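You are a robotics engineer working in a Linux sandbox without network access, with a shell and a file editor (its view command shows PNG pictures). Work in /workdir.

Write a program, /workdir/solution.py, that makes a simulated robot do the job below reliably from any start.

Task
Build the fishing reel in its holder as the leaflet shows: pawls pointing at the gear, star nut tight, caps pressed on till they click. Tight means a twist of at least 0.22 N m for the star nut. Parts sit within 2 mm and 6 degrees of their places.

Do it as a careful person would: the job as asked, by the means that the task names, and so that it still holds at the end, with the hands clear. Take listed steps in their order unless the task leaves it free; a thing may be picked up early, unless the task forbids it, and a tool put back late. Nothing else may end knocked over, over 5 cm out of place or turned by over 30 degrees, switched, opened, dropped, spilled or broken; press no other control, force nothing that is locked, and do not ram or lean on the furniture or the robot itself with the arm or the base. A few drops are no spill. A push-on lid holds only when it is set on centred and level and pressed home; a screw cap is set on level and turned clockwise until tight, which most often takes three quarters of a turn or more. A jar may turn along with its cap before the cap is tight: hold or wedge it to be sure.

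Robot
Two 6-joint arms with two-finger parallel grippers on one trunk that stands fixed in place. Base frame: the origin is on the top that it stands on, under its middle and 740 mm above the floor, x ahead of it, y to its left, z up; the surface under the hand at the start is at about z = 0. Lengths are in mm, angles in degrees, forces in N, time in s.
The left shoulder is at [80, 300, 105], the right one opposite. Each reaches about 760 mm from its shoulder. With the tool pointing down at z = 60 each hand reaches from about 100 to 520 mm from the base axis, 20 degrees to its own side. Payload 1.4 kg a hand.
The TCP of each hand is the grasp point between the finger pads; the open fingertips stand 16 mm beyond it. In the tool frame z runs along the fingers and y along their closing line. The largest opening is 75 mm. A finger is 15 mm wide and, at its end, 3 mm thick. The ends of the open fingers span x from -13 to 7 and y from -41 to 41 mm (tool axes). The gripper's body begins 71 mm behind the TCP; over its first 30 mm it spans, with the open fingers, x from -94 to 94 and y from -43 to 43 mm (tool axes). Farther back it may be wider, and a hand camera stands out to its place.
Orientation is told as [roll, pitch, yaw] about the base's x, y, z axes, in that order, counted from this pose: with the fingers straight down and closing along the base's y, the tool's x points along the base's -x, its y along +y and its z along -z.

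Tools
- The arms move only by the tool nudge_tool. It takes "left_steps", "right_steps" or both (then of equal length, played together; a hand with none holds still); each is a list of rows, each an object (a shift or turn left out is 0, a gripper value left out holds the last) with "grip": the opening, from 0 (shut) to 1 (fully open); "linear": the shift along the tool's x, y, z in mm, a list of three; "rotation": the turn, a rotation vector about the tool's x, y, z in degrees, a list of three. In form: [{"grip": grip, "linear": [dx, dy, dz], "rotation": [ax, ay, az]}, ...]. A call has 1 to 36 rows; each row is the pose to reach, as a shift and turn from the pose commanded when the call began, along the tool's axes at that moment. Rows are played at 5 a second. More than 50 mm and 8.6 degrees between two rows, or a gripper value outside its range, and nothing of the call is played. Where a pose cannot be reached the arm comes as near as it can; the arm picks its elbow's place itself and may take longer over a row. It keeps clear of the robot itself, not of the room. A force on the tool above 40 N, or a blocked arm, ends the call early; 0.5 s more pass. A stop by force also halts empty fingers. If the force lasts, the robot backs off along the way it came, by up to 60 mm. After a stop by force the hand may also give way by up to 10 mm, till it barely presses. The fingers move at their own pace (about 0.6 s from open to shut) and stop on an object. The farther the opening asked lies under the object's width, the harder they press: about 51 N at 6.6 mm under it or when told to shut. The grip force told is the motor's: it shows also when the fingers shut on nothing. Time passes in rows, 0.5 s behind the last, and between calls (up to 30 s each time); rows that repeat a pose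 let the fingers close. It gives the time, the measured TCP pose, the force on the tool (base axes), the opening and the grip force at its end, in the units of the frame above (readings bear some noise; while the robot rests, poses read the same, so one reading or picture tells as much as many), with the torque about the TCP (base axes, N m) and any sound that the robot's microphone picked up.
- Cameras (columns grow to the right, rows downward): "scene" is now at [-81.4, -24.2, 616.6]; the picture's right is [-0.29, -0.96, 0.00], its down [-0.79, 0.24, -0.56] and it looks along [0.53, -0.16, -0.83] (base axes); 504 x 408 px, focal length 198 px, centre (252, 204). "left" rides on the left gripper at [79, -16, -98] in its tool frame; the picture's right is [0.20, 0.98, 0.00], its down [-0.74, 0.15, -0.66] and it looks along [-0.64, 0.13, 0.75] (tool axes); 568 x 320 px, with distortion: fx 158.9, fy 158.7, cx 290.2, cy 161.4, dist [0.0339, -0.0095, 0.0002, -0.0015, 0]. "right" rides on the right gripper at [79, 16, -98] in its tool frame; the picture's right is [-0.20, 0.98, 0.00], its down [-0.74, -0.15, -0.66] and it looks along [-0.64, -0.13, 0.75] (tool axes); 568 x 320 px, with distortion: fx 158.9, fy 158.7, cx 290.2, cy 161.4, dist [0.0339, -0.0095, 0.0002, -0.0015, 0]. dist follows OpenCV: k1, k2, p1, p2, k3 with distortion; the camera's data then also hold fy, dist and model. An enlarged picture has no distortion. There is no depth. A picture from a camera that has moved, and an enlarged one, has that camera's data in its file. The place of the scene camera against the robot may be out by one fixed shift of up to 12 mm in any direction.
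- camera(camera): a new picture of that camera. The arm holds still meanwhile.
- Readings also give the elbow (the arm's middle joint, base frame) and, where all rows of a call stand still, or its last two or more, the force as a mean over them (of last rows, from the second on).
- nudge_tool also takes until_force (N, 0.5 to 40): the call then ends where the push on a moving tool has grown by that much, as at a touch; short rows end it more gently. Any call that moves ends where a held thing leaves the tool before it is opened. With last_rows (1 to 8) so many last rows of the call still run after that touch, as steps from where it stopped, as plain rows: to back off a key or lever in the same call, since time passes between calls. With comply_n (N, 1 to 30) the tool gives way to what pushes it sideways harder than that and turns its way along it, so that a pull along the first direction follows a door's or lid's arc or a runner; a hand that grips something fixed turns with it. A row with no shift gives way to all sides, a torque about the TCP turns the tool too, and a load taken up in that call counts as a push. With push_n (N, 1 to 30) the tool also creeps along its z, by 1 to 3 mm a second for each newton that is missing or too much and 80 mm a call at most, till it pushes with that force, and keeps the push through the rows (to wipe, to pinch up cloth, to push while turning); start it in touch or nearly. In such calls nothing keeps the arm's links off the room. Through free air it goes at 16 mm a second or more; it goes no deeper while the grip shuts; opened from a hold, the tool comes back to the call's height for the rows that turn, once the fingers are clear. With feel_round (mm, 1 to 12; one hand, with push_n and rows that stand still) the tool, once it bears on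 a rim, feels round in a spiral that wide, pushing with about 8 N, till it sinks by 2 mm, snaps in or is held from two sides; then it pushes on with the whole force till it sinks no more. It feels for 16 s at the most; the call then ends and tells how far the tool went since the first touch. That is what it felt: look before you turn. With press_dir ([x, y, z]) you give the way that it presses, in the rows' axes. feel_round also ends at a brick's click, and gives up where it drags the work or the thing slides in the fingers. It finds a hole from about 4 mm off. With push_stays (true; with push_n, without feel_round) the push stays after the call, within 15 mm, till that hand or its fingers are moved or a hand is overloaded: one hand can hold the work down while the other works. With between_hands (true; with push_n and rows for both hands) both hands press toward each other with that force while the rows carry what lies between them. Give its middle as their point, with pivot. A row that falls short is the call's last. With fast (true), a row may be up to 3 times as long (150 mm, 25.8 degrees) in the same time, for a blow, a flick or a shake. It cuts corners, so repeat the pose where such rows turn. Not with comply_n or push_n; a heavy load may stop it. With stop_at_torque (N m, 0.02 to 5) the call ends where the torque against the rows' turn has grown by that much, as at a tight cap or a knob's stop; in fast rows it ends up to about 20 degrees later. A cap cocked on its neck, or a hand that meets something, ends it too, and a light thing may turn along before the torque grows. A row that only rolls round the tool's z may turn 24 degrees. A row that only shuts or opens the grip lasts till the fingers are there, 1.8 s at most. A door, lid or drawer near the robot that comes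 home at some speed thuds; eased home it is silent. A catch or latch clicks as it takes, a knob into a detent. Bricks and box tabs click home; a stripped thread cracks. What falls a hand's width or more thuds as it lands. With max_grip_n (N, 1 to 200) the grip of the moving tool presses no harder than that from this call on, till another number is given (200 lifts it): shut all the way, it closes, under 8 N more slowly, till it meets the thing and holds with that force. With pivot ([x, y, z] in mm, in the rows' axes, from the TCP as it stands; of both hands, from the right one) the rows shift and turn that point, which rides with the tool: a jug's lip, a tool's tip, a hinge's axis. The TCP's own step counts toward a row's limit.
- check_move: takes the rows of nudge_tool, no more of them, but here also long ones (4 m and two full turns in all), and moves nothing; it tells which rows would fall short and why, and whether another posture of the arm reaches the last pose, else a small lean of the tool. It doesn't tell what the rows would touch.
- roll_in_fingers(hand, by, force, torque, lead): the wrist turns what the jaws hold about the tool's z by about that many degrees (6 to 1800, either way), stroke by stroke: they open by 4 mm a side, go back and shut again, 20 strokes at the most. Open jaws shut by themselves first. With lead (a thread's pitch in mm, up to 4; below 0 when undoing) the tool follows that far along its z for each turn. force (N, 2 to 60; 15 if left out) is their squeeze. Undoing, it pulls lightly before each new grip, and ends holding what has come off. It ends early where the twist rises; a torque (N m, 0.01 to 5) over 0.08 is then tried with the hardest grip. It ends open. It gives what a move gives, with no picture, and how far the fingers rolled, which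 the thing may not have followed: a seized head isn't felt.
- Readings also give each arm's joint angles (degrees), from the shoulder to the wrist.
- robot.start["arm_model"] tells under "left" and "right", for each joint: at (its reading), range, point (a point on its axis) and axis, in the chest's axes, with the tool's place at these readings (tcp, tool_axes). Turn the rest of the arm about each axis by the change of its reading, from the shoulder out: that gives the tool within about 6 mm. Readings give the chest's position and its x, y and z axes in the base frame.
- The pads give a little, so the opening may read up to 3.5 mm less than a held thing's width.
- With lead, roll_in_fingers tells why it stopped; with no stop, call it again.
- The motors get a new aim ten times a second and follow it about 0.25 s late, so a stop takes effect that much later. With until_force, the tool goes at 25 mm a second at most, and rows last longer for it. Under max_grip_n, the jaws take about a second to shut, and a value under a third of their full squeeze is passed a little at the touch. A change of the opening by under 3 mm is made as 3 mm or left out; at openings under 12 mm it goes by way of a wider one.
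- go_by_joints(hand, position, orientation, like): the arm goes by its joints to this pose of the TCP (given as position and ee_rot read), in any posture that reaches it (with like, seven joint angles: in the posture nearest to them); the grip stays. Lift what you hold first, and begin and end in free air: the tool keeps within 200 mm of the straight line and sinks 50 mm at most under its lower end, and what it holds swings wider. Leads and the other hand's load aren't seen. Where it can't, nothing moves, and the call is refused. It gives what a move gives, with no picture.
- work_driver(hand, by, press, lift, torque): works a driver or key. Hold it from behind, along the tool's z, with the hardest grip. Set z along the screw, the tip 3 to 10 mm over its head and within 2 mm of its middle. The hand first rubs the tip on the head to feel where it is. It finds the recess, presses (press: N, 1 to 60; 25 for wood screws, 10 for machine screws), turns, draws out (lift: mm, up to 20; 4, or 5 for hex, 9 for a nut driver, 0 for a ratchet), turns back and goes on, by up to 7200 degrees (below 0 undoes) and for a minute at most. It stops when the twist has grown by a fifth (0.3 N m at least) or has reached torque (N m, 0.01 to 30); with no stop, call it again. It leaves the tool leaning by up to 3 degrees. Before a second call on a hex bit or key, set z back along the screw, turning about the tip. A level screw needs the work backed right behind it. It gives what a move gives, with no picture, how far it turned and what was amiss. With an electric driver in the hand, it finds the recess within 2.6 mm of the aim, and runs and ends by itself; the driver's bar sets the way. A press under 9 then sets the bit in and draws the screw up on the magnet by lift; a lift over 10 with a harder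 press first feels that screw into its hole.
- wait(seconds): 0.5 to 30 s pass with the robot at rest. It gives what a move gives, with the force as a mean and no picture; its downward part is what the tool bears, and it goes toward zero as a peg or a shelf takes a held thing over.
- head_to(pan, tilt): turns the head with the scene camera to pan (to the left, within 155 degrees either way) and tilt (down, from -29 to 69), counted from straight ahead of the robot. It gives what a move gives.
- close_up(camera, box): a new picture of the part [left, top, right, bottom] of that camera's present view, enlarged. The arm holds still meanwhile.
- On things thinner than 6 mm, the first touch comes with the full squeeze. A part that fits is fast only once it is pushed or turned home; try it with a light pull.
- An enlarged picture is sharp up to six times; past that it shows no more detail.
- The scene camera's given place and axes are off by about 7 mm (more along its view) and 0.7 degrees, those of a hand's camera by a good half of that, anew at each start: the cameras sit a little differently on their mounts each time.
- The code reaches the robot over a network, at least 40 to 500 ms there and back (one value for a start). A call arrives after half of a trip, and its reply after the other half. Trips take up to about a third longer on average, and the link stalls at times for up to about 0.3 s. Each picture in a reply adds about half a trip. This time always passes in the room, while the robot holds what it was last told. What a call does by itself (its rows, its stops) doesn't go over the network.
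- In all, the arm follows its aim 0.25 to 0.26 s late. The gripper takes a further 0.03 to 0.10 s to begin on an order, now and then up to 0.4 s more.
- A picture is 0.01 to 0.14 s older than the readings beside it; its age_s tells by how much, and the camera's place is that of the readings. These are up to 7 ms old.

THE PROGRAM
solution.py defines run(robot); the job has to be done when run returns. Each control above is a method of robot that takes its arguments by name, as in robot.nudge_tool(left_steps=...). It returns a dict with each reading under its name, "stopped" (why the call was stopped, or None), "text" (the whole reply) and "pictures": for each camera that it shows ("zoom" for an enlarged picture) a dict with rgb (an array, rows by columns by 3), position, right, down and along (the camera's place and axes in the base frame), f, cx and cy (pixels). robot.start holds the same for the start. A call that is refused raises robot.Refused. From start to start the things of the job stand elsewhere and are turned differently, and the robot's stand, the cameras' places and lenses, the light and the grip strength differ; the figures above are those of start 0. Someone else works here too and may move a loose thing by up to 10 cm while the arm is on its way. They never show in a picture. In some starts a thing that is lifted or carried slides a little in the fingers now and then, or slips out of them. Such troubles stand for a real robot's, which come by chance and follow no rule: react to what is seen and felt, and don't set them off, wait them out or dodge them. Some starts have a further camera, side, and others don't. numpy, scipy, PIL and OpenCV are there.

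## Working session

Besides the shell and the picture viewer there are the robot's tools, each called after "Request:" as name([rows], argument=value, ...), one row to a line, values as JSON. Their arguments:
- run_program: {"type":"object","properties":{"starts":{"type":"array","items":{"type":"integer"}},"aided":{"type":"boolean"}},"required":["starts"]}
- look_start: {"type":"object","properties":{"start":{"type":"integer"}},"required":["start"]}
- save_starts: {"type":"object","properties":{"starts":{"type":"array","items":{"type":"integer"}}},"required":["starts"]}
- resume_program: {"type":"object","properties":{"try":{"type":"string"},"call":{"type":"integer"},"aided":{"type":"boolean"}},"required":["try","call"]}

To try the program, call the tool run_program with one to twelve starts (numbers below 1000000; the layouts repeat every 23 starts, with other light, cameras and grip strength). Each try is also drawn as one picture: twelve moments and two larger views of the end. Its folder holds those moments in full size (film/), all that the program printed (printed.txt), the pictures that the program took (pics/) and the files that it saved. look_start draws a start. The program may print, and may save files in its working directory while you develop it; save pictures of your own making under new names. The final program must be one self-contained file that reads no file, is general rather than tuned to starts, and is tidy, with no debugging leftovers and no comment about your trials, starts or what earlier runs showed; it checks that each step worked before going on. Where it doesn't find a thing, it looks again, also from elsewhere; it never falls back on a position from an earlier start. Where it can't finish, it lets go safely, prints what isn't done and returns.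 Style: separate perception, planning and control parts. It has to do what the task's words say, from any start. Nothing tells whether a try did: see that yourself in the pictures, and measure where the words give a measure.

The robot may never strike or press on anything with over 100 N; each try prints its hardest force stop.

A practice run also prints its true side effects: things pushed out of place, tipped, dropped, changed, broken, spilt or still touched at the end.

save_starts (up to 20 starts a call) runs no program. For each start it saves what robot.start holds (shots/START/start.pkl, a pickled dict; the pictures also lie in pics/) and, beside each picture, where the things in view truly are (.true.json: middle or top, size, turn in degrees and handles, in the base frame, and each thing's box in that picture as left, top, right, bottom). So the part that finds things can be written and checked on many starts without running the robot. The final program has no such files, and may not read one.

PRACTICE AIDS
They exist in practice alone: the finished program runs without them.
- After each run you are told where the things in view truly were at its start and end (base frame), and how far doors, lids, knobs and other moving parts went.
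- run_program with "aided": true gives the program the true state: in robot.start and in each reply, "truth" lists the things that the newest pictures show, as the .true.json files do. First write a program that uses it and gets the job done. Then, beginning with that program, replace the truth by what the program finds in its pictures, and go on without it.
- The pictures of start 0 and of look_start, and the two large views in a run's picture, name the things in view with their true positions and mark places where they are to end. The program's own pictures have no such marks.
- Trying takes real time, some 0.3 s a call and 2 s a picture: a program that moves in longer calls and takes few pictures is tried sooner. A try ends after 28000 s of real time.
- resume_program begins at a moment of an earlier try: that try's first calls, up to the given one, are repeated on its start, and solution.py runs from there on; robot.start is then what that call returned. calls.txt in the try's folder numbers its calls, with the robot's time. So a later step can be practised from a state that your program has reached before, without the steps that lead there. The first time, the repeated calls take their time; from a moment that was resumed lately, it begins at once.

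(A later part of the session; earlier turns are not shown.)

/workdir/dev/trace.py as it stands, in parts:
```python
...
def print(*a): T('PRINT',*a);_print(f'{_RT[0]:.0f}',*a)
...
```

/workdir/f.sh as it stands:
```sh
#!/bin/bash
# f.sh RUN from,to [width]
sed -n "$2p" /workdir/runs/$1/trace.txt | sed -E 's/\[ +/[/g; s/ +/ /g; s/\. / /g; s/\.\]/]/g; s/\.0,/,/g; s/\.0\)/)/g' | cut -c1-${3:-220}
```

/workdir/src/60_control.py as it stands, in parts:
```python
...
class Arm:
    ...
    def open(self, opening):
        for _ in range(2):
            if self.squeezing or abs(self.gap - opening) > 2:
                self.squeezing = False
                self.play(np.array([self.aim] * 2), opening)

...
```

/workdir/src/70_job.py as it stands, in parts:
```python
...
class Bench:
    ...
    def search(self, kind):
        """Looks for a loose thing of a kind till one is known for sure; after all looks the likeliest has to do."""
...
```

```bash
cd /workdir && grep -n -i "pawl" runs/043_start151/trace.txt | sed -E 's/\[ +/[/g; s/ +/ /g; s/\. / /g; s/\.\]/]/g; s/\.0,/,/g; s/\.0\)/)/g' | cut -c1-190 | grep -v "follow pawl" | head -70; cat dev/trace.py | head -120
```

```text
2: 0.0 TRUTH0 {'name': 'check pawl', 'centre': [375, 457, 5.0], 'size': [22, 15, 9.0], 'yaw': -159, 'tilt': 0, 'foot_top_z': [0, 9.0]}
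18: 0.0 scene ['holder 0.67 [358 166]', 'spool 0.66 [235 265]', 'star nut 0.60 [137 143]', 'pressure 0.73 [294 48]', 'handle 0.70 [81 110]', 'handle 0.74 [362 -82]', 'handle ca 0.76 [558 131
23: 0.0 round #7 ['holder 0.67 [357.6 171.2]', 'spool 0.66 [234.3 267 ]', 'bearing 0.70 [290.1 420.5]', 'line guard 0.59 [352.1 528.8]', 'pawl 0.61 [375.1 463.8]'] err [-0.1 0 0.1 1.4 -2.9 1
34: 57.1 scene ['holder 0.67 [357 171]', 'spool 0.66 [234 266]', 'star nut 0.60 [137 143]', 'handle 0.70 [81 110]', 'handle 0.74 [359 -82]', 'handle ca 0.76 [558 131]', 'back plat 0.60 [484 
92: 153.2 ==== FIT 1 pawl call 136 cpu 58
93: 153.2 plan pawl ('left', 2.1, 3)
94: 153.2 plan pawl None
97: 159.0 follow #34 pawl ok 0.68 66 tool [0.3 -0.7 -0.2] [-0.1 0 0 ] thing [-1.3 5.7] -4.40
99: 159.0 round #36 ['bearing 0.70 [412.3 496.6]', 'pawl 0.62 [377.1 463.1]', 'line guard 0.59 [352.6 529.1]', 'handle cap 0.42 [291.1 422.8]'] err [0.3 -0 0.1 1.3 -2 2.4 3.2 4.1 0.5]
100: 161.1 plan pawl ('left', 2, 3)
101: 161.1 PICK left pawl [377.1 463.1 0 ] r 356 way 17 lean 3 spare 6.00
103: 163.3 follow #37 pawl ok 0.75 127 tool [-0 -0.2 0.3] [-0 0 0] thing [-0.1 0.5] -0.20
106: 165.7 follow #38 pawl ok 0.75 143 tool [-0.2 -0.2 0.2] [-0 0 0] thing [0.1 0 ] -0.20
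112: 170.8 TRUTH check pawl (375, 458, 5) -158.00
114: 172.4 TRUTH check pawl (375, 458, 14) -158.00
116: 173.8 held #39 pawl 0.67 gap 13.00 d [0.4 -0 0 ] [0.2 0.4 -1.3] wide 0.68
118: 173.8 TRUTH check pawl (335, 145, 136) 46.00 tilt 1
119: 182.3 held #40 pawl 0.56 gap 13.00 d [-0 -0.1 0 ] [-0.2 -0.3 -1 ] wide 0.64
123: 182.3 TRUTH check pawl (336, 144, 128) 46.00
125: 184.6 TRUTH check pawl (336, 144, 50) 45.00
127: 186.8 held #44 pawl 0.51 gap 13.00 d [0.3 0.1 0 ] [-0.1 -0.1 0.4] wide 0.58
131: 186.8 TRUTH check pawl (336, 143, 44) 45.00
133: 188.8 held #48 pawl 0.45 gap 13.00 d [-0.2 -0.2 0 ] [-0.1 0 0.1] wide 0.36
137: 188.8 TRUTH check pawl (335, 144, 41) 46.00
139: 190.7 held #52 pawl 0.46 gap 13.00 d [0 -0.1 0 ] [-0 -0 0.5] wide 0.49
143: 190.7 TRUTH check pawl (336, 143, 41) 46.00
146: 193.6 TRUTH check pawl (335, 144, 32) 46.00
148: 195.3 TRUTH check pawl (335, 144, 29) 46.00
151: 198.0 TRUTH check pawl (336, 144, 29) 46.00
158: 205.1 MEASURE #59 pawl 0.63 89 [0.1 0.3 -0.3] 1.00 1.40 rival 0.28
159: 205.1 ==== FIT 2 pawl call 181 cpu 63
160: 205.1 plan pawl None
162: 218.1 follow #60 pawl ok 0.73 65 tool [-0.9 -1.3 -0.5] [-0.2 0.3 -0 ] thing [2.1 7.1] 2.30
163: 218.1 round #61 ['pawl 0.61 [557.6 426.1]'] err [0.1 -0.1 0.1 1.4 -1.5 2.3 2.8 4.3 -1 ]
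164: 219.8 plan pawl None
165: 219.8 PICK left pawl [557.6 426.1 0 ] r 513 way -47 lean 17 spare 6.00
167: 219.8 TRUTH check pawl (491, 485, 5) 125.00
168: 224.3 follow #62 pawl FAIL 0.11 147 tool [0 0 0] [0 0 0] thing [0 0] 0.00
169: 224.3 follow #63 pawl FAIL ASTRAY 0.19 116 tool [0 0 0] [0 0 0] thing [0 0] 0.00
170: 224.3 follow #64 pawl FAIL 0.11 147 tool [0 0 0] [0 0 0] thing [0 0] 0.00
171: 224.3 PRINT Once more: the pawl isn't where it was
172: 224.3 plan pawl None
174: 229.4 follow #65 pawl FAIL 0.11 65 tool [0 0 0] [0 0 0] thing [0 0] 0.00
176: 229.4 round #67 ['pawl 0.73 [492.4 486 ]'] err [0.1 -0.1 0.1 1.4 -1.5 2.3 2.8 4.3 -1 ]
177: 231.6 plan pawl ('left', 2.2, 10)
178: 231.6 PICK left pawl [492.4 486 0 ] r 470 way -88 lean 10 spare 6.00
180: 236.0 follow #68 pawl ok 0.65 129 tool [1.3 0.3 1.2] [0 -0.2 -0 ] thing [-1.4 -0.6] -0.40
183: 238.4 follow #69 pawl ok 0.65 141 tool [-0.6 0.4 -0.1] [-0 0.1 0 ] thing [0.1 -0.2] -0.10
188: 242.7 TRUTH check pawl (490, 485, 5) 125.00
190: 244.2 TRUTH check pawl (492, 486, 17) 125.00
192: 245.6 held #70 pawl 0.74 gap 13.70 d [0.6 0.1 -0 ] [-0.5 0.8 0.5] wide 0.74
194: 245.6 TRUTH check pawl (379, 189, 136) -135.00 tilt 1
195: 252.4 held #71 pawl 0.69 gap 13.70 d [-0 -0 -0] [0.1 0.4 0.4] wide 0.72
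199: 252.4 TRUTH check pawl (380, 189, 128) -135.00
201: 254.7 TRUTH check pawl (378, 189, 50) -135.00
203: 256.9 held #75 pawl 0.57 gap 13.70 d [0 -0.1 0 ] [-0 0.1 0.2] wide 0.33
207: 256.9 TRUTH check pawl (379, 188, 45) -135.00
209: 258.8 held #79 pawl 0.42 gap 13.70 d [-0.1 0 -0 ] [0 -0 0.4] wide 0.47
213: 258.8 TRUTH check pawl (379, 189, 40) -134.00
215: 260.7 held #83 pawl 0.40 gap 13.70 d [0.1 -0.1 0 ] [0 0 0.1] wide 0.23
219: 260.7 TRUTH check pawl (379, 188, 40) -134.00
221: 262.6 TRUTH check pawl (380, 188, 40) -134.00
223: 263.6 TRUTH check pawl (380, 188, 32) -134.00 tilt 1
225: 265.3 TRUTH check pawl (380, 188, 29) -134.00 tilt 1
230: 272.4 TRUTH check pawl (380, 188, 29) -134.00
236: 284.8 MEASURE #90 pawl 0.77 62 [-0.2 0.3 -1.6] 2.00 0.70 rival 0.29
293: 331.1 TRUTH check pawl (336, 145, 29) 46.00
294: 331.1 TRUTH check pawl (380, 189, 29) -134.00
423: 447.1 ==== FIT 1 pawl call 369 cpu 83
427: 447.1 MEASURE #145 pawl 0.75 87 [0.1 0 -1.2] 1.20 0.70 rival 0.26
# ---- dev tracing ----
import pickle,time,os,traceback
np.set_printoptions(precision=1,suppress=True,linewidth=200)
_T=open('trace.txt','w');_N=[0];_B=[None];_RT=[0]
def T(*a): _T.write(f'{_RT[0]:6.1f} '+' '.join(f'{x:.2f}' if isinstance(x,float) else str(x) for x in a)+'\n');_T.flush()
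def _pack(v): return dict(png=cv2.imencode('.jpg',v.rgb[:,:,::-1],[1,96,cv2.IMWRITE_JPEG_SAMPLING_FACTOR,cv2.IMWRITE_JPEG_SAMPLING_FACTOR_444])[1],filled=cv2.imencode('.png',v.filled.astype('u1'))[1],f=v.f,centre=v.centre,pose=(v.pose.p,v.pose.R))
def _shot(tag,view,items,**kw):
    _N[0]+=1;os.makedirs('dbg',exist_ok=True)
    e=_pack(view);e.update(tag=tag,t=_RT[0],items=[(k.name,p.p,p.R) for k,p in items],**kw);pickle.dump(e,open(f'dbg/{_N[0]:04d}.pkl','wb'));return f'#{_N[0]}'
def _things(sc): return [(t.kind.name,t.pose.p,t.pose.R,t.state,t.merit) for t in sc.things]
def _wrap(cls,name):
    def deco(f):
        old=getattr(cls,name);setattr(cls,name,lambda *a,**k:f(old,*a,**k));return f
    return deco
@_wrap(Posture,'note')
def _(old,s,r): _RT[0]=r['t'];old(s,r)
@_wrap(Arm,'note')
def _(old,s,r):
    old(s,r);x=r['text']
    for l in x.split('\n'):
        if not(l.startswith(('left_','right_','chest','head ','t:','left joints allow','right joints allow')) or not l.strip()): T('  TEXT',l[:260])
    if r['stopped']: T('  STOPPED',r['stopped'])
@_wrap(HandEye,'follow')
def _(old,s,view,thing,others=(),*a,**k):
    t0=s.posture.tool;p0=thing.pose;L=[];g=globals();lo=g['locate']
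    g['locate']=lambda *a,**k:(L.append(lo(*a,**k)),L[-1])[1]
    try: f=old(s,view,thing,others,*a,**k)
    finally: g['locate']=lo
    t1=s.posture.tool
    n=_shot('follow',view,[(thing.kind,t0.inverse()@L[0].pose)],gap=s.posture.gap,tool=(t1.p,t1.R),read=s.posture.read,side=s.posture.linkage.side,things=_things(_B[0].scene))
    T('  follow',n,thing.kind.name,'ok' if f else 'FAIL',*(['ASTRAY'] if k.get('astray') else []),L[0].score,int(L[0].count),'tool',t1.p-t0.p,rotation_vector(t1.R@t0.R.T),'thing',(thing.pose.p-p0.p)[:2],round(wrap(thing.pose.yaw-p0.yaw),1));return f
_H=[None]
@_wrap(HandEye,'held')
def _(old,s,view,kind,exp,shift,*a):
    f=old(s,view,kind,exp,shift,*a)
    if shift is not SLIDING[0]: _H[0]=f;return f
    g=_H[0];w=f.score>max(g.score+.12,.3);b=f if w else g;n=_shot('held',view,[(kind,b.pose)],gap=s.posture.gap)
    T('  held',n,kind.name,b.score,'gap',s.posture.gap,'d',b.pose.p-exp.p,rotation_vector(b.pose.R@exp.R.T),'SLID from' if w else 'wide',(g if w else f).score);return f
@_wrap(HandEye,'calibrate')
def _(old,s): r=old(s);T('calib',r,s.mount.p);return r
@_wrap(HandEye,'look_round')
def _(old,s,sc,*a,**k):
    V=[];ov=s.view;s.view=lambda *a:(V.append(ov(*a)),V[-1])[1]
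    try: r=old(s,sc,*a,**k)
    finally: del s.view
    t=s.posture.tool;n=V[0] and _shot('round',V[0],[(x.kind,t.inverse()@x.pose) for x in r],gap=s.posture.gap,tool=(t.p,t.R))
    T(' round',n,[f'{x.kind.name} {x.merit:.2f} {x.pose.p[:2]}' for x in r],'err',s.posture.errors);return r
@_wrap(Scene,'survey')
def _(old,s,v):
    t=time.process_time();old(s,v);n=_shot('survey',v,[],qs={a.side:a.posture.read for a in _B[0].arms});T('survey',n,time.process_time()-t,len(s.things))
@_wrap(Bench,'survey')
def _(old,s): old(s);T('scene',[f'{x.kind.name[:9]} {x.merit:.2f} {x.pose.p[:2].astype(int)}' for x in s.scene.things])
@_wrap(Bench,'__init__')
def _(old,s,r): _B[0]=s;old(s,r)
@_wrap(Bench,'pick')
def _(old,s,arm,t,g): T('PICK',arm.side,t.kind.name,t.pose.p,'r',int(arm.linkage.reach_to(t.pose.p)),'way',int(wrap(g.way+t.pose.yaw-arm.linkage.direction_to(t.pose.p))),'lean',g.lean,'spare',g.spare);return old(s,arm,t,g)
@_wrap(Builder,'best_plan')
def _(old,s,t,seat,*a):
    r=old(s,t,seat,*a)
    if t in s.scene.things: T(' plan',t.kind.name,r and (r[0].side,round(float(r[1]),1),r[2].lean))
    return r
@_wrap(Bench,'set_down')
def _(old,s,arm,p,*a): T('SET_DOWN',arm.side,p.p);return old(s,arm,p,*a)
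@_wrap(Arm,'slide')
def _(old,s,tool,*a,**k):
    d=tool.p-s.tool.p;r=old(s,tool,*a,**k);P=(0,0,16)
    T('   slide',d,'miss',s.tool(P)-tool(P),round(s.tool.turn_to(tool),1),'F',np.array(s.reply[s.side+'_force']),*(['load z',s.load.pose.p[2]] if s.load else ['tip z',lowest_point(hand_shape(20),s.tool)[2]]),*(['push',s.push] if s.push else []));return r
@_wrap(Arm,'travel')
def _(old,s,st,*a,**k): T(' travel',s.side,[s.posture.tool_at(q).p.astype(int).tolist() for q in st]);return old(s,st,*a,**k)
@_wrap(HandEye,'seated')
def _(old,s,kind,place,rise,others):
    V=[];ov=s.view;s.view=lambda *a:(V.append(ov(*a)),V[-1])[1];L=[];g=globals();lo=g['refine'];g['refine']=lambda *a,**k:(L.append(lo(*a,**k)),L[-1])[1]
    try: b=old(s,kind,place,rise,others)
    finally: del s.view;g['refine']=lo
    t=s.posture.tool;n=V[0] and _shot('measure',V[0],[(kind,t.inverse()@b.pose)],gap=s.posture.gap,tool=(t.p,t.R),things=_things(_B[0].scene));r=place.inverse()@b.pose
    T(' MEASURE',n,kind.name,b.score,int(b.count),r.p,round(r.yaw,1),round(r.tilt,1),'rival',max([f.score for f in L if abs(f.pose.p[2]-b.pose.p[2])>2 and f.count>.3*b.count]+[0.]));return b
@_wrap(Builder,'straighten')
def _(old,s,arm,seat,a): T('TURN',a);return old(s,arm,seat,a)
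@_wrap(Bench,'in_the_way')
def _(old,s,arm,t): r=old(s,arm,t);T('DRAG blocker of',t.kind.name,r and r.kind.name);return r
_ps=plan_stroke
def plan_stroke(room,t,*a):
    r=_ps(room,t,*a);T('DRAG',t.kind.name,'r',int(room.posture.linkage.reach_to(t.pose.p)),r and ('lean',int(angle_between(r.tool.axis,-UP)),'q',room.posture.nearest_joints(r.poses(t)[0])[0].astype(int),'style',r.style,'len',int(norm(r.shift))));return r
_bl=best_lie
def best_lie(v,t,o):
    k,f=_bl(v,t,o);n=_shot('lie',v,[(k,f.pose)],was=(t.kind.name,t.pose.p),others=_things(_B[0].scene),bl=[(p.p,p.R) for _,p in v.blockers],truth=_LT[0]);T('LIE',n,t.kind.name,'->',k.name,f.score,f.pose.p,int(f.pose.yaw),'slant',int(angle_between(v.pose.p-f.pose.p,UP)));return k,f
@_wrap(Bench,'stand_up')
def _(old,s,arm,t,*a): T('STAND_UP',t.kind.name);r=old(s,arm,t,*a);T('STOOD',r,getattr(t.kind,'angle',0));return r
for _k in FALLEN_KINDS[1:]: _k.name+=f' {_k.angle}'+'b'*(_k.turn<0)
_LT=[None]
@_wrap(Builder,'press_home')
def _(old,s,*a): T('PRESS');return old(s,*a)
@_wrap(Arm,'swing')
def _(old,s,t,ab,an,*a,**k):
    r=old(s,t,ab,an,*a,**k)
    if s.load: T('  swing',an,'z',s.load.pose.p[2],'xy',(s.load.pose.p-ab)[:2],'ft',s.twist,'gap',s.gap)
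    return r
@_wrap(Posture,'felt')
def _(old,s,p,h): T('  felt',p[2]-h);old(s,p,h)
@_wrap(Arm,'close')
def _(old,s,f): r=old(s,f);T('  closed',s.gap,s.reply[s.side+'_finger_force']);return r
@_wrap(Builder,'fit')
def _(old,s,seat):
    if seat not in s.fitted: pickle.dump(_state(s),open(f'state{SEATS.index(seat)}.pkl','wb'))
    T('==== FIT',SEATS.index(seat),seat.kind.name,'call',s.robot.n,'cpu',int(time.process_time()));return old(s,seat)
def _state(s):
    return dict(things=[(t.kind.name,t.pose.p,t.pose.R,t.state,{k.name:v for k,v in t.merits.items()},t.unsure) for t in s.scene.things],maps=(s.scene.bare,s.scene.foreign,s.scene.searched),n=s.robot.n,
      arms=[(a.aim,a.trail,a.posture.errors,a.posture.covariance,a.eye.mount.p,a.eye.mount.R) for a in s.arms])
_TR={}
def _truth(tr):
    for t in (tr['things'] if isinstance(tr,dict) else tr):
        key=t['name'];v=(tuple(t.get('centre',t.get('top',()))),t.get('yaw'),*(['tilt',t['tilt']] if t.get('tilt') else []))
        if key not in _TR: _TR[key]=[];_TR.setdefault('first',T('TRUTH0',t) or 1)
        if v not in _TR[key]:
            if _RT[0]>0: T('      TRUTH',key,*v)
            _TR[key].append(v)
class _Robot:
    def __init__(s,r): s._r=r;s.n=0;s.start=r.start;s.Refused=r.Refused
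    def __getattr__(s,k):
        f=getattr(s._r,k)
```

```bash
cd /workdir && grep -n -E "TRUTH check pawl|MEASURE.*pawl|==== FIT|TURN|TRUTH back plate" runs/043_start151/trace.txt | sed -E 's/\[ +/[/g; s/ +/ /g' | cut -c1-130 | awk -F: '$1>290'
```

```text
293: 331.1 TRUTH check pawl (336.0, 145.0, 29.0) 46.00
294: 331.1 TRUTH check pawl (380.0, 189.0, 29.0) -134.00
314: 344.2 ==== FIT 4 bearing call 291 cpu 76
423: 447.1 ==== FIT 1 pawl call 369 cpu 83
427: 447.1 MEASURE #145 pawl 0.75 87 [0.1 0. -1.2] 1.20 0.70 rival 0.26
428: 447.1 ==== FIT 2 pawl call 372 cpu 85
432: 447.1 MEASURE #149 pawl 0.73 76 [-0.3 -0.3 0.1] -1.00 0.60 rival 0.23
433: 447.1 ==== FIT 5 spool call 375 cpu 86
502: 506.5 TRUTH check pawl (334.0, 145.0, 29.0) 51.00
503: 506.5 TRUTH check pawl (380.0, 189.0, 29.0) -135.00
516: 514.0 ==== FIT 6 bearing call 439 cpu 91
566: 554.2 TRUTH check pawl (335.0, 145.0, 29.0) 51.00
567: 554.2 TRUTH check pawl (380.0, 188.0, 29.0) -137.00
629: 609.5 ==== FIT 7 cork washer call 521 cpu 98
694: 659.1 ==== FIT 8 pressure plate call 563 cpu 104
763: 713.2 ==== FIT 9 sleeve call 610 cpu 109
872: 946.7 ==== FIT 10 star nut call 888 cpu 136
999:1096.7 TRUTH check pawl (335.0, 146.0, 29.0) 50.00
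1000:1096.7 TRUTH check pawl (380.0, 188.0, 29.0) -138.00
1177:1318.3 ==== FIT 11 spindle cap call 1122 cpu 172
1272:1412.5 ==== FIT 12 handle call 1222 cpu 180
1344:1472.7 ==== FIT 13 handle call 1277 cpu 189
1410:1527.1 ==== FIT 14 handle cap call 1327 cpu 196
1484:1582.5 ==== FIT 15 handle cap call 1377 cpu 201
1591:1663.0 ==== FIT 16 line guard call 1450 cpu 210
```

```bash
cd /workdir && ./f.sh 043_start151 455,516 170; grep -n "PAWL\b\|def pawl_shape\|def spool_shape\|def gear_shape\|def plate_shape" src/25_parts.py; sed -n 14,110p src/25_parts.py
```

```text
 474.5 TRUTH line spool (359, 168, 161) 65.00 tilt 1
 480.8 held #156 spool 0.65 gap 35.30 d [0 0 0] [-0 0 0] wide 0.66
 480.8 follow #157 holder ok 0.74 203 tool [-0.3 1.2 1.3] [0.2 -0 0 ] thing [0 -0] -0.10
 480.8 follow #158 back plate ok 0.71 356 tool [0 -0.2 -0.3] [-0 -0 -0] thing [0.2 1.2] 0.10
 480.8 follow #159 back plate ok 0.66 25 tool [0.1 -0.1 -0.3] [-0 -0 -0] thing [-0.3 1.4] -0.00
 480.8 TRUTH line spool (358, 168, 151) 65.00
 483.1 slide [-0.6 0.5 -9.6] miss [0.4 -0.4 -0.9] 0.20 F [2.3 -1.8 -0.1] load z 122.05
 483.1 held #160 spool 0.64 gap 35.30 d [0 0 0] [-0 0 -0] wide 0.64
 483.1 follow #161 holder ok 0.72 219 tool [-0.6 0.2 0.5] [0.1 0.1 -0 ] thing [0.1 -0 ] 0.10
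 483.1 follow #162 back plate ok 0.72 346 tool [-0 0.2 0 ] [-0 0 -0] thing [0.3 -1 ] 0.20
 483.1 follow #163 back plate ok 0.57 31 tool [0.1 -0.2 -0.2] [0 -0 -0] thing [-0.4 1.9] 0.00
 483.1 TRUTH line spool (358, 168, 148) 65.00
 485.1 slide [0.2 1.1 -3.9] miss [-0.2 -0.4 1.1] 0.20 F [2 -1.4 -0.8] load z 119.60
 485.1 held #164 spool 0.64 gap 35.30 d [0 0 0] [-0 0 0] wide 0.65
 485.1 follow #165 holder ok 0.72 219 tool [0.1 -0.1 0.3] [-0 -0.1 0 ] thing [-0.1 0 ] -0.00
 485.1 follow #166 back plate ok 0.72 342 tool [-0 0.2 0.1] [-0 0 0] thing [0.2 -1.7] -0.00
 485.1 follow #167 back plate ok 0.56 28 tool [0 0 0] [-0 -0 -0] thing [-0.2 -0.1] 0.00
 485.1 TRUTH line spool (358, 168, 145) 65.00
 487.1 slide [0.1 -1.6 -1.9] miss [-0.6 -0.3 -1.8] 0.30 F [-1.2 1.7 -2.2] load z 116.25
 488.2 slide [0.5 0.3 1.8] miss [-0.6 -0.1 -0.8] 0.10 F [-0.5 1.2 -2.3] load z 117.24
 488.2 TRUTH line spool (359, 167, 147) 65.00
 489.3 slide [0.6 0.1 0.8] miss [0.9 0.5 1.1] 0.10 F [-2.4 0.1 -3.6] load z 119.13
 490.3 slide [-0.9 -0.5 -1.1] miss [0.5 -1 1.2] 0.20 F [1.6 -0.2 0.5] load z 119.22
 490.3 TRUTH line spool (358, 167, 137) 65.00 tilt 1
 492.2 slide [-0.5 1 -10.2] miss [0.1 0.6 -0.4] 0.30 F [1.6 -1.2 -0.1] load z 108.60
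 492.2 TRUTH line spool (359, 167, 134) 65.00 tilt 1
 493.6 slide [0 -0.6 -4.6] miss [-0.1 -0.3 1.4] 0.20 F [-0.6 0.3 -0.4] load z 105.41
 493.6 TRUTH line spool (358, 168, 125) 65.00
 495.1 slide [0.1 0.3 -9 ] miss [-0 0.4 0 ] 0.20 F [0.4 -0.3 0.1] load z 96.43
 495.1 TRUTH line spool (358, 168, 115) 65.00
 496.6 slide [0 -0.4 -9 ] miss [-0.5 -0.7 0.1] 0.10 F [1.9 -0.8 -1.1] load z 87.52
 496.6 TRUTH line spool (358, 167, 107) 65.00
 498.0 slide [0.5 0.7 -9 ] miss [0.3 0.4 0.4] 0.20 F [0.1 -0.2 -1 ] load z 78.92
 498.0 TRUTH line spool (358, 167, 98) 65.00 tilt 1
 499.5 slide [-0.2 -0.4 -9 ] miss [-0.4 -0.7 0.2] 0.20 F [0.1 -0.6 -1.1] load z 70.12
 499.5 TRUTH line spool (358, 167, 89) 65.00 tilt 1
 500.9 slide [0.5 0.7 -9 ] miss [0.1 0.1 -0.1] 0.20 F [0.1 0.4 -1.1] load z 61.01
 500.9 TRUTH line spool (358, 167, 81) 65.00 tilt 1
 502.4 slide [-0 -0.1 -9 ] miss [0.1 0.1 1 ] 0.20 F [0.5 -0.1 -0.9] load z 53.01
 502.4 TRUTH line spool (358, 167, 73) 65.00 tilt 1
 503.9 slide [-0 -0.1 -9 ] miss [-0.1 -0.4 1.1] 0.30 F [0.1 0.8 -0.7] load z 45.11
 503.9 TRUTH line spool (358, 167, 66) 65.00 tilt 1
 505.3 slide [0.2 0.4 -9 ] miss [-0.2 0.1 1.6] 0.30 F [-0.7 0.6 -0.4] load z 37.71
 505.3 TRUTH line spool (358, 167, 65) 65.00
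 505.3 TRUTH ball bearing (358, 167, 38) -143.00
 506.5 slide [0.3 -0.1 -1.7] miss [-0.3 -0.7 0.9] 0.10 F [-2.2 1.5 -3.1] load z 36.94
 506.5 TRUTH reel back plate (360, 164, 67) -136.00
 506.5 TRUTH check pawl (334, 145, 29) 51.00
 506.5 TRUTH check pawl (380, 189, 29) -135.00
 506.5 TRUTH ratchet gear (357, 167, 30) 67.00
 506.5 TRUTH line spool (357, 167, 65) 65.00 tilt 1
 506.5 TRUTH ball bearing (357, 168, 38) -145.00
 508.1 slide [0.3 0.7 -6 ] miss [-0.7 0.1 4.9] 0.10 F [1.1 -1.5 4.7] load z 35.84
 509.8 slide [0.7 -0.1 -6 ] miss [-0.9 0 5.6] 0.10 F [0.3 -0.1 6.8] load z 35.44 push 3.00
 510.9 TRUTH line spool (357, 167, 65) 65.00
 510.9 TRUTH ball bearing (357, 167, 38) -145.00
 514.0 slide [0 0 59.2] miss [1.1 -0.3 -0.2] 0.40 F [-1.5 0.3 -1.2] tip z 120.43
 514.0 follow #168 holder ok 0.72 318 tool [-0.1 0.4 0.8] [0 -0 0] thing [-0 -0] -0.10
 514.0 follow #169 back plate ok 0.68 532 tool [0.1 0 -0.1] [-0 0 0] thing [-0.2 -0 ] -0.60
 514.0 follow #170 back plate ok 0.65 215 tool [-0.1 0.1 0.2] [-0 -0.1 -0 ] thing [-0.5 0 ] 0.10
 514.0 MEASURE #171 spool 0.69 412 [0.2 0.1 1.1] -0.20 0.30 rival 0.30
 514.0 ==== FIT 6 bearing call 439 cpu 91
46:def plate_shape():
57:def spool_shape():
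73:def pawl_shape():
81:def gear_shape():
198:PAWL = Kind("pawl", pawl_shape(), "steel", 360, 2)
213:SMALL_KINDS = (PAWL, GEAR, BEARING, REST_WITH_WASHER, PRESSURE_PLATE, SLEEVE, NUT, SPINDLE_CAP, HANDLE, HANDLE_CAP, GUARD)
214:LYING_PAWL = Tipped(PAWL, 90, 180, turn=180, shape=bush(7.4, 9, 0.3, 3.27, 3.83))
218:FALLEN_KINDS = (WASHER, LYING_GUARD, UPENDED_GUARD, LYING_PAWL, *LYING_ROUNDS, *UPENDED_CAPS)


def pin(radius, chamfer, z0, z1, at):
    return Lathe([(radius, z0), (radius, z1 - chamfer), (radius - chamfer, z1)],
                 rings=[(radius - chamfer, z1, 1.5), (radius, z1 - chamfer, 0.4)], at=at, weight=1.8)


def bush(radius, height, bevel, bore, mouth, foot=1.0, printed=()):
    """A plain ring with a bevelled rim and a countersunk bore; foot tells how well its lower edge shows."""
    wall = [(radius, 0), (radius, height - bevel), (radius - bevel, height)]
    hole = [(bore, 0), (bore, height - mouth + bore), (mouth, height)]
    rings = [(radius, 0, foot)] + [(r, z, 1.0) for r, z in wall[1:] + hole[1:]] + [(r, height, 1.5) for r in printed]
    return Shape([Lathe(wall, hole, rings)])


def guide_block(axes, inner, outer, sides, top_inner):
    def level(start, z):
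        return [axes @ [r, w, z] for r, w in ((start, sides[0]), (outer, sides[0]), (outer, sides[1]), (start, sides[1]))]
    return [Block(level(inner, HOLDER_TOP), level(inner, 24), show="sides bottom"),
            Block(level(inner, 24), level(top_inner, 30), show="top sides")]


def holder_shape():
    solids = [Block.box(-80, 80, -85, 95, 0, HOLDER_TOP)]
    solids += [Block.box(80 * s, 100 * s, -7, 17, 0, 4, weight=0.3) for s in (-1, 1)]
    for direction in (35, 145, 215, 325):
        solids += guide_block(rot_z(direction), 61.3, 72, (-8, 8), 65)
    for sign in (-1, 1):
        solids += guide_block(np.diag([sign, 1, 1]), 8.7, 20, (65.5, 76.2), 12)
    return Shape(solids)


def plate_shape():
    dish = Lathe([(60, 0), (60, 15.2)], [(56.65, 5.5), (56.65, 15.2)],
                 [(60, 0, 1), (60, 15.2, 1), (56.65, 15.2, 0.6), (56.65, 5.5, 0.3)])
    spindle = Lathe([(6, 5.5), (6, 72.7), (5, 72.7), (5, 97), (4, SPINDLE_TOP)], weight=1.5,
                    rings=[(9.05, 6.8, 1), (5, 72.7, 0.7), (5, 97, 0.5), (4, SPINDLE_TOP, 1.5)])
    pins = [pin(3.0, 1.0, 5.5, PAWL_PIN_TOP, (s * PAWL_PIN, 0)) for s in (-1, 1)]
    pins += [pin(3.45, 1.35, 4.6, GUARD_PIN_TOP, (s * 18, GUARD_PINS)) for s in (-1, 1)]
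    lug, stem = Block.box(-25.7, 25.7, -76.9, -54, 0, 4.6), Block.box(-7, 7, 58, 81, 0, 12.2)
    return Shape([dish, spindle, lug, stem, Bar(-34, 34, 81, 84.6, 0, 15, 1.6, 0.7)] + pins)


def spool_shape():
    body = Lathe([(54, 0), (54, 3), (46, 3), (46, 20.5), (54, 20.5), (54, 23.65), (17.9, 23.65), (17.9, 36)],
                 [(6.4, 0), (6.4, 27.7), (12.5, 27.7), (12.5, 34.8), (13.7, 36)],
                 [(54, 0, 1), (54, 23.65, 1), (17.9, 23.65, 0.5), (17.6, 36, 1.5), (13.7, 36, 1.5),
                  (12.5, 27.7, 0.7), (6.4, 27.7, 1)])
    pins = [pin(3.95, 1.3, 23.65, HANDLE_PIN_TOP, (s * HANDLE_PIN, 0)) for s in (-1, 1)]
    dots = [Lathe([], at=38.24 * heading(a), rings=[(4.85, 23.65, 0.7)]) for a in (45, 90, 135, 225, 270, 315)]
    return Shape([body] + pins + dots, Shape(pins + dots))


def guard_shape():
    legs = [Lathe([(7, 0), (7, 15.6), (4.45, 20.5), (4.45, 32.4)], [(4.8, 0), (3.7, 1.1), (3.7, 15)],
                  [(7, 0, 0.5), (7, 15.6, 1), (3.7, 1.1, 1.5)], (s * 18, 0)) for s in (-1, 1)]
    return Shape([Bar(-22.8, 22.8, -5.9, 5.9, 32.3, 41, 1.65, 1.5)] + legs)


def pawl_shape():
    def teardrop(radius, z):
        start = math.degrees(math.acos(radius / 15.2))
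        return [(15.2, 0, z)] + [radius * heading(a) + z * UP for a in np.linspace(start, 360 - start, 15)]
    return Shape([Block(teardrop(7.3, 0), teardrop(7.3, 9), show="top"), Lines(teardrop(7.5, 0), True, 0.4),
                  Lathe([], rings=[(3.83, 9, 1), (3.27, 8.4, 0.6)])])


def gear_shape():
    teeth = np.array([(16.85 if k % 2 else 19.25) * heading(11.25 * k) for k in range(32)])
    return Shape([Lines(teeth + 8.3 * UP, True), Lines(teeth, True, 0.6),
                  Lathe([(16.85, 0), (16.85, 8.3)], [(6.2, 0), (6.2, 8.3)], weight=0),
                  Lathe([(10, 8.3), (10, 9)], [(6.2, 8.3), (6.5, 9)], [(6.5, 9, 1.5), (6.15, 8.5, 1), (10, 9, 0.2)])])


def nut_shape():
    arm = np.array([(9, -4.4, 0), (20.3, -2.35, 0), (22, 0, 0), (20.3, 2.35, 0), (9, 4.4, 0)])
    hub = Lathe([(10.7, 0), (10.7, 11)], [(5.5, 0), (5.5, 11)], [(5.5, 11, 2), (10.7, 11, 0.4), (10.7, 0, 0.5)])
    return Shape([hub] + [Block.prism((arm @ rot_z(60 * k).T)[:, :2], 1.5, 10.5, show="top bottom") for k in range(6)])


def washer_shape(z=0.0):
    rings = [(17, z + 3, 1), (17, z, 0.5), (6.6, z + 3, 1.5), (6.6, z, 0.7)]
    return Shape([Lathe([(17, z), (17, z + 3)], [(6.6, z), (6.6, z + 3)], rings)])


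def cap_shape(radius, bore):
    rings = [(radius, 0, 1), (bore + 1.1, 0, 0.7), (bore, 1.1, 1.5)]
    return Shape([Lathe([(radius, 0), (radius, 13)], [(bore + 1.1, 0), (bore, 1.1), (bore, 8)], rings, rounded=radius / 2)])


def rest_shape():
    return Shape([Block.box(-30, 30, -25, 25, 0, 5), Block.box(-6.8, 6.8, -25, 25, 5, REST_TOP)])


def finger_solids(gap):
    """Both fingers in the tool's frame: wedges with a flat side toward the camera."""
    levels = [(FINGERTIP, -6.2, 6.4, 2.5), (-12.2, -26.2, 7.2, 7.05), (-25, -38, 7.35, 12.3), (-37, -58, 7.5, 17.2),
```

```bash
cd /workdir && ls runs/043_start151; cat > pw.py <<'EOF'
import re,glob,sys
import numpy as np
for f in sorted(glob.glob('runs/0[34][0-9]_start*/trace.txt')):
    if int(f[5:8])<int(sys.argv[1]): continue
    step=-1;plate=None;P={};o=[]
    for l in open(f):
        m=re.search(r'==== FIT (\d+)',l)
        if m: step=int(m[1]) if int(m[1])>step else step
        m=re.search(r'TRUTH (reel back plate|check pawl) \((.*?)\) (\S+)',l)
        if not m: continue
        p=np.array(eval(m[2]));y=float(m[3])
        if m[1][0]=='r':
            if abs(p[2]-67)<1.5: plate=(p,y)
        elif plate and abs(p[2]-29)<1.5 and np.hypot(*(p-plate[0])[:2])<45:
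            d=(y-plate[1]+90)%180-90;k=abs((y-plate[1]+180)%360-180)>90
            L=P.setdefault(k,[])
            if L and L[-1][0]==step: L[-1]=(step,d)
            elif not L or L[-1][1]!=d: L.append((step,d))
    if step>=10: print(f[5:-10],' | '.join(' '.join('%d:%+d'%x for x in L) for L in P.values()))
EOF
python3 pw.py 36
```

```text
calls.txt
dbg
film
film.png
pics
printed.txt
solution.py
state0.pkl
state1.pkl
state10.pkl
state11.pkl
state12.pkl
state13.pkl
state14.pkl
state15.pkl
state16.pkl
state2.pkl
state3.pkl
state4.pkl
state5.pkl
state6.pkl
state7.pkl
state8.pkl
state9.pkl
trace.txt
036_start59 
038_start74 1:+2 | 2:+0 5:-5
038_start76 1:+0 | 2:-1 5:+4 10:+2
038_start78 1:-2 4:-1 10:-1 | 2:+1
038_start83 1:-2 | 2:+1 15:+0
038_start84 1:+0 | 2:+0
038_start85 1:+0 6:-2 10:-2 | 2:+0 6:-2 10:-2
038_start86 1:+2 | 2:+0 11:+1
038_start87 1:-1 | 2:-1 7:-2
038_start88 1:-3 10:-4 | 2:-1
038_start89 1:+2 10:+2 15:+4 | 2:+0 10:-1
041_start101 1:-1 10:-1 | 2:+0
041_start103 1:-1 10:+0 | 2:+0 10:+1
041_start105 1:-1 7:-2 10:-2 | 2:+1
041_start108 1:-1 10:+0 | 2:+0 10:+1
041_start122 1:-1 10:+0 | 2:+1
041_start128 1:-2 10:-2 | 2:+0 10:+1
041_start145 1:+0 6:-1 | 2:+1
041_start92 1:-3 | 2:+0
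041_start94 1:-2 5:-3 10:-2 | 2:+1
041_start97 1:-1 | 2:+0
041_start99 1:-1 10:+0 | 2:+1
042_start116 1:-2 | 2:-1
042_start121 1:-2 | 2:+0
042_start123 1:+0 | 2:+0
042_start124 1:-2 4:-1 10:+0 | 2:+2 4:+3
042_start126 1:-1 10:+0 | 2:+1 10:+2
042_start127 1:+0 10:+0 | 2:-44 4:-3
042_start129 1:+1 | 2:+0
042_start132 1:+0 10:+1 | 2:-1 10:-2
042_start136 1:-1 | 2:+0
042_start137 1:+1 10:+0 | 2:+0 16:-1
043_start138 1:-1 | 2:-1
043_start141 1:+0 2:+1 11:+0 | 2:+2
043_start143 1:-3 4:-2 10:-2 | 2:-1 10:-2
043_start148 1:-3 4:+0 10:-1 13:+0 | 2:+2
043_start151 1:+1 5:+7 10:+6 | 2:+1 6:-1 10:-2
043_start154 1:+3 10:+2 | 2:+1 10:+1
043_start156 1:-4 2:-3 10:-2 | 2:-1 10:-1
043_start157 1:+0 | 2:+1
043_start168 1:-1 10:+0 | 2:+0 16:+1
```

```bash
cd /workdir && for r in 043_start151 038_start74 038_start76; do echo $r; sed -n '/==== FIT 4/,/==== FIT 7/p' runs/$r/trace.txt | grep -E "TRUTH check pawl|==== FIT|TRUTH reel back|TRUTH ratchet|PRINT|TEXT" | sed -E 's/\[ +/[/g; s/ +/ /g' | cut -c1-130; done; sort -n v/l0.txt v/l1.txt | sed 's/ d0//g' | cut -c1-200 | tail -n +12
```

```text
043_start151
 344.2 ==== FIT 4 bearing call 291 cpu 76
 433.7 TRUTH ratchet gear (358.0, 167.0, 30.0) 67.00 tilt 1
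 447.1 ==== FIT 1 pawl call 369 cpu 83
 447.1 ==== FIT 2 pawl call 372 cpu 85
 447.1 ==== FIT 5 spool call 375 cpu 86
 506.5 TRUTH reel back plate (360.0, 164.0, 67.0) -136.00
 506.5 TRUTH check pawl (334.0, 145.0, 29.0) 51.00
 506.5 TRUTH check pawl (380.0, 189.0, 29.0) -135.00
 506.5 TRUTH ratchet gear (357.0, 167.0, 30.0) 67.00
 514.0 ==== FIT 6 bearing call 439 cpu 91
 554.2 TRUTH check pawl (335.0, 145.0, 29.0) 51.00
 554.2 TRUTH check pawl (380.0, 188.0, 29.0) -137.00
 609.5 ==== FIT 7 cork washer call 521 cpu 98
038_start74
 490.2 ==== FIT 4 bearing call 443 cpu 93
 510.5 PRINT Once more: DROP bearing
 627.6 TRUTH ratchet gear (399.0, -210.0, 30.0) 21.00 tilt 3
 629.2 TRUTH ratchet gear (399.0, -210.0, 30.0) 21.00 tilt 2
 632.3 TRUTH ratchet gear (399.0, -209.0, 29.0) 21.00
 638.8 ==== FIT 1 pawl call 555 cpu 106
 638.8 ==== FIT 2 pawl call 558 cpu 106
 638.8 ==== FIT 5 spool call 561 cpu 107
 665.6 PRINT Once more: DROP spool
 722.8 TRUTH reel back plate (402.0, -206.0, 67.0) -45.00
 722.8 TRUTH check pawl (376.0, -187.0, 29.0) -50.00
 722.8 TRUTH ratchet gear (398.0, -209.0, 30.0) 22.00
 724.1 TEXT stops so far: 1, the hardest at 72 N
 724.1 TEXT stopped in row 2 (right hand): the force on the tool passed its limit at 72 N (the readings are from after the stop); 
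 724.9 TEXT stops so far: 1, the hardest at 72 N
 726.9 TEXT stops so far: 1, the hardest at 72 N
 726.9 ==== FIT 6 bearing call 638 cpu 118
 735.2 TEXT stops so far: 1, the hardest at 72 N
 737.8 TEXT stops so far: 1, the hardest at 72 N
 746.9 TEXT stops so far: 1, the hardest at 72 N
 748.1 TEXT stops so far: 1, the hardest at 72 N
 749.0 TEXT stops so far: 1, the hardest at 72 N
 750.2 TEXT stops so far: 1, the hardest at 72 N
 751.6 TEXT stops so far: 1, the hardest at 72 N
 753.3 TEXT stops so far: 1, the hardest at 72 N
 754.7 TEXT stops so far: 1, the hardest at 72 N
 764.0 TEXT stops so far: 1, the hardest at 72 N
 766.1 TEXT stops so far: 1, the hardest at 72 N
 767.8 TEXT stops so far: 1, the hardest at 72 N
 769.5 TEXT stops so far: 1, the hardest at 72 N
 770.5 TEXT stops so far: 1, the hardest at 72 N
 771.4 TEXT stops so far: 1, the hardest at 72 N
 772.4 TEXT stops so far: 1, the hardest at 72 N
 774.2 TEXT stops so far: 1, the hardest at 72 N
 774.2 TRUTH reel back plate (401.0, -206.0, 67.0) -45.00
 774.2 TRUTH ratchet gear (398.0, -209.0, 30.0) 21.00
 775.1 TEXT stops so far: 1, the hardest at 72 N
 776.8 TEXT stops so far: 1, the hardest at 72 N
 778.5 TEXT stops so far: 1, the hardest at 72 N
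 779.5 TEXT stops so far: 1, the hardest at 72 N
 780.4 TEXT stops so far: 1, the hardest at 72 N
 781.4 TEXT stops so far: 1, the hardest at 72 N
 783.0 TEXT stops so far: 1, the hardest at 72 N
 784.3 TEXT stops so far: 1, the hardest at 72 N
 785.7 TEXT stops so far: 1, the hardest at 72 N
 787.1 TEXT stops so far: 1, the hardest at 72 N
 788.6 TEXT stops so far: 1, the hardest at 72 N
 790.2 TEXT stops so far: 1, the hardest at 72 N
 791.8 TEXT stops so far: 1, the hardest at 72 N
 793.3 TEXT stops so far: 1, the hardest at 72 N
 794.9 TEXT stops so far: 1, the hardest at 72 N
 796.5 TEXT stops so far: 1, the hardest at 72 N
 798.0 TEXT stops so far: 1, the hardest at 72 N
 799.0 TEXT stops so far: 1, the hardest at 72 N
 800.2 TEXT stops so far: 1, the hardest at 72 N
 802.0 TEXT stops so far: 1, the hardest at 72 N
 804.6 TEXT stops so far: 1, the hardest at 72 N
 806.1 TEXT stops so far: 1, the hardest at 72 N
 807.1 TEXT stops so far: 1, the hardest at 72 N
 808.1 TEXT stops so far: 1, the hardest at 72 N
 809.4 TEXT stops so far: 1, the hardest at 72 N
 810.8 TEXT stops so far: 1, the hardest at 72 N
 812.2 TEXT stops so far: 1, the hardest at 72 N
 813.5 TEXT stops so far: 1, the hardest at 72 N
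 814.9 TEXT stops so far: 1, the hardest at 72 N
 816.5 TEXT stops so far: 1, the hardest at 72 N
 818.0 TEXT stops so far: 1, the hardest at 72 N
 819.6 TEXT stops so far: 1, the hardest at 72 N
 821.2 TEXT stops so far: 1, the hardest at 72 N
 822.8 TEXT stops so far: 1, the hardest at 72 N
 824.3 TEXT stops so far: 1, the hardest at 72 N
 825.9 TEXT stops so far: 1, the hardest at 72 N
 827.5 TEXT stops so far: 1, the hardest at 72 N
 829.0 TEXT stops so far: 1, the hardest at 72 N
 830.0 TEXT stops so far: 1, the hardest at 72 N
 832.0 TEXT stops so far: 1, the hardest at 72 N
 832.0 ==== FIT 7 cork washer call 728 cpu 132
038_start76
 740.4 ==== FIT 4 bearing call 673 cpu 162
 826.6 TRUTH ratchet gear (358.0, 165.0, 30.0) -91.00 tilt 1
 828.2 TRUTH ratchet gear (358.0, 165.0, 30.0) -91.00 tilt 2
 839.9 ==== FIT 1 pawl call 753 cpu 170
 864.7 ==== FIT 2 pawl call 779 cpu 173
 864.7 ==== FIT 5 spool call 782 cpu 174
 907.1 TRUTH check pawl (336.0, 144.0, 29.0) 45.00
 907.1 TRUTH ratchet gear (358.0, 166.0, 30.0) -91.00 tilt 1
 909.9 TRUTH check pawl (335.0, 144.0, 29.0) 45.00
 911.3 TRUTH reel back plate (361.0, 164.0, 67.0) -135.00
 911.3 TRUTH check pawl (380.0, 189.0, 29.0) -136.00
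 912.7 TRUTH ratchet gear (358.0, 166.0, 30.0) -91.00
 915.3 TRUTH reel back plate (359.0, 164.0, 67.0) -136.00
 915.3 TRUTH check pawl (379.0, 189.0, 29.0) -132.00
 915.3 TRUTH check pawl (334.0, 145.0, 29.0) 44.00
 915.3 TRUTH ratchet gear (356.0, 167.0, 30.0) -90.00
 916.9 TRUTH ratchet gear (356.0, 167.0, 30.0) -90.00 tilt 1
 921.2 ==== FIT 6 bearing call 841 cpu 180
 971.8 TRUTH reel back plate (360.0, 164.0, 67.0) -136.00
 973.2 TRUTH reel back plate (360.0, 164.0, 67.0) -135.00
 973.2 TRUTH ratchet gear (357.0, 167.0, 30.0) -90.00
1024.1 ==== FIT 7 cork washer call 922 cpu 192
 9  78 | F | 0.81  544 -115 -139 | 0.84  543 -116 -139 | 0.65  352  165 | 0.68  289  385 | 0.62  162   74
 9 124 | F | 0.77  539 -120 -139 | 0.77  543 -116 -139 | 0.65  352  164 | 0.69  288  384 | 0.60  163   74
10 148 | F | 0.92  581  -31 -132 | 0.92  580  -32 -132 | 0.58  353  231 | 0.61  288  390 | 0.58  195  111
12  58 | F | 0.86  562   -5 -134 | 0.86  562   -5 -134 | 0.64  354  235 | 0.60  644  416 | 0.61  148  109
13  59 | F | 0.91  600  -99 -136 | 0.91  599 -100 -135 | 0.64  356  160 | 0.60  483  305 | 0.61  233  262
```

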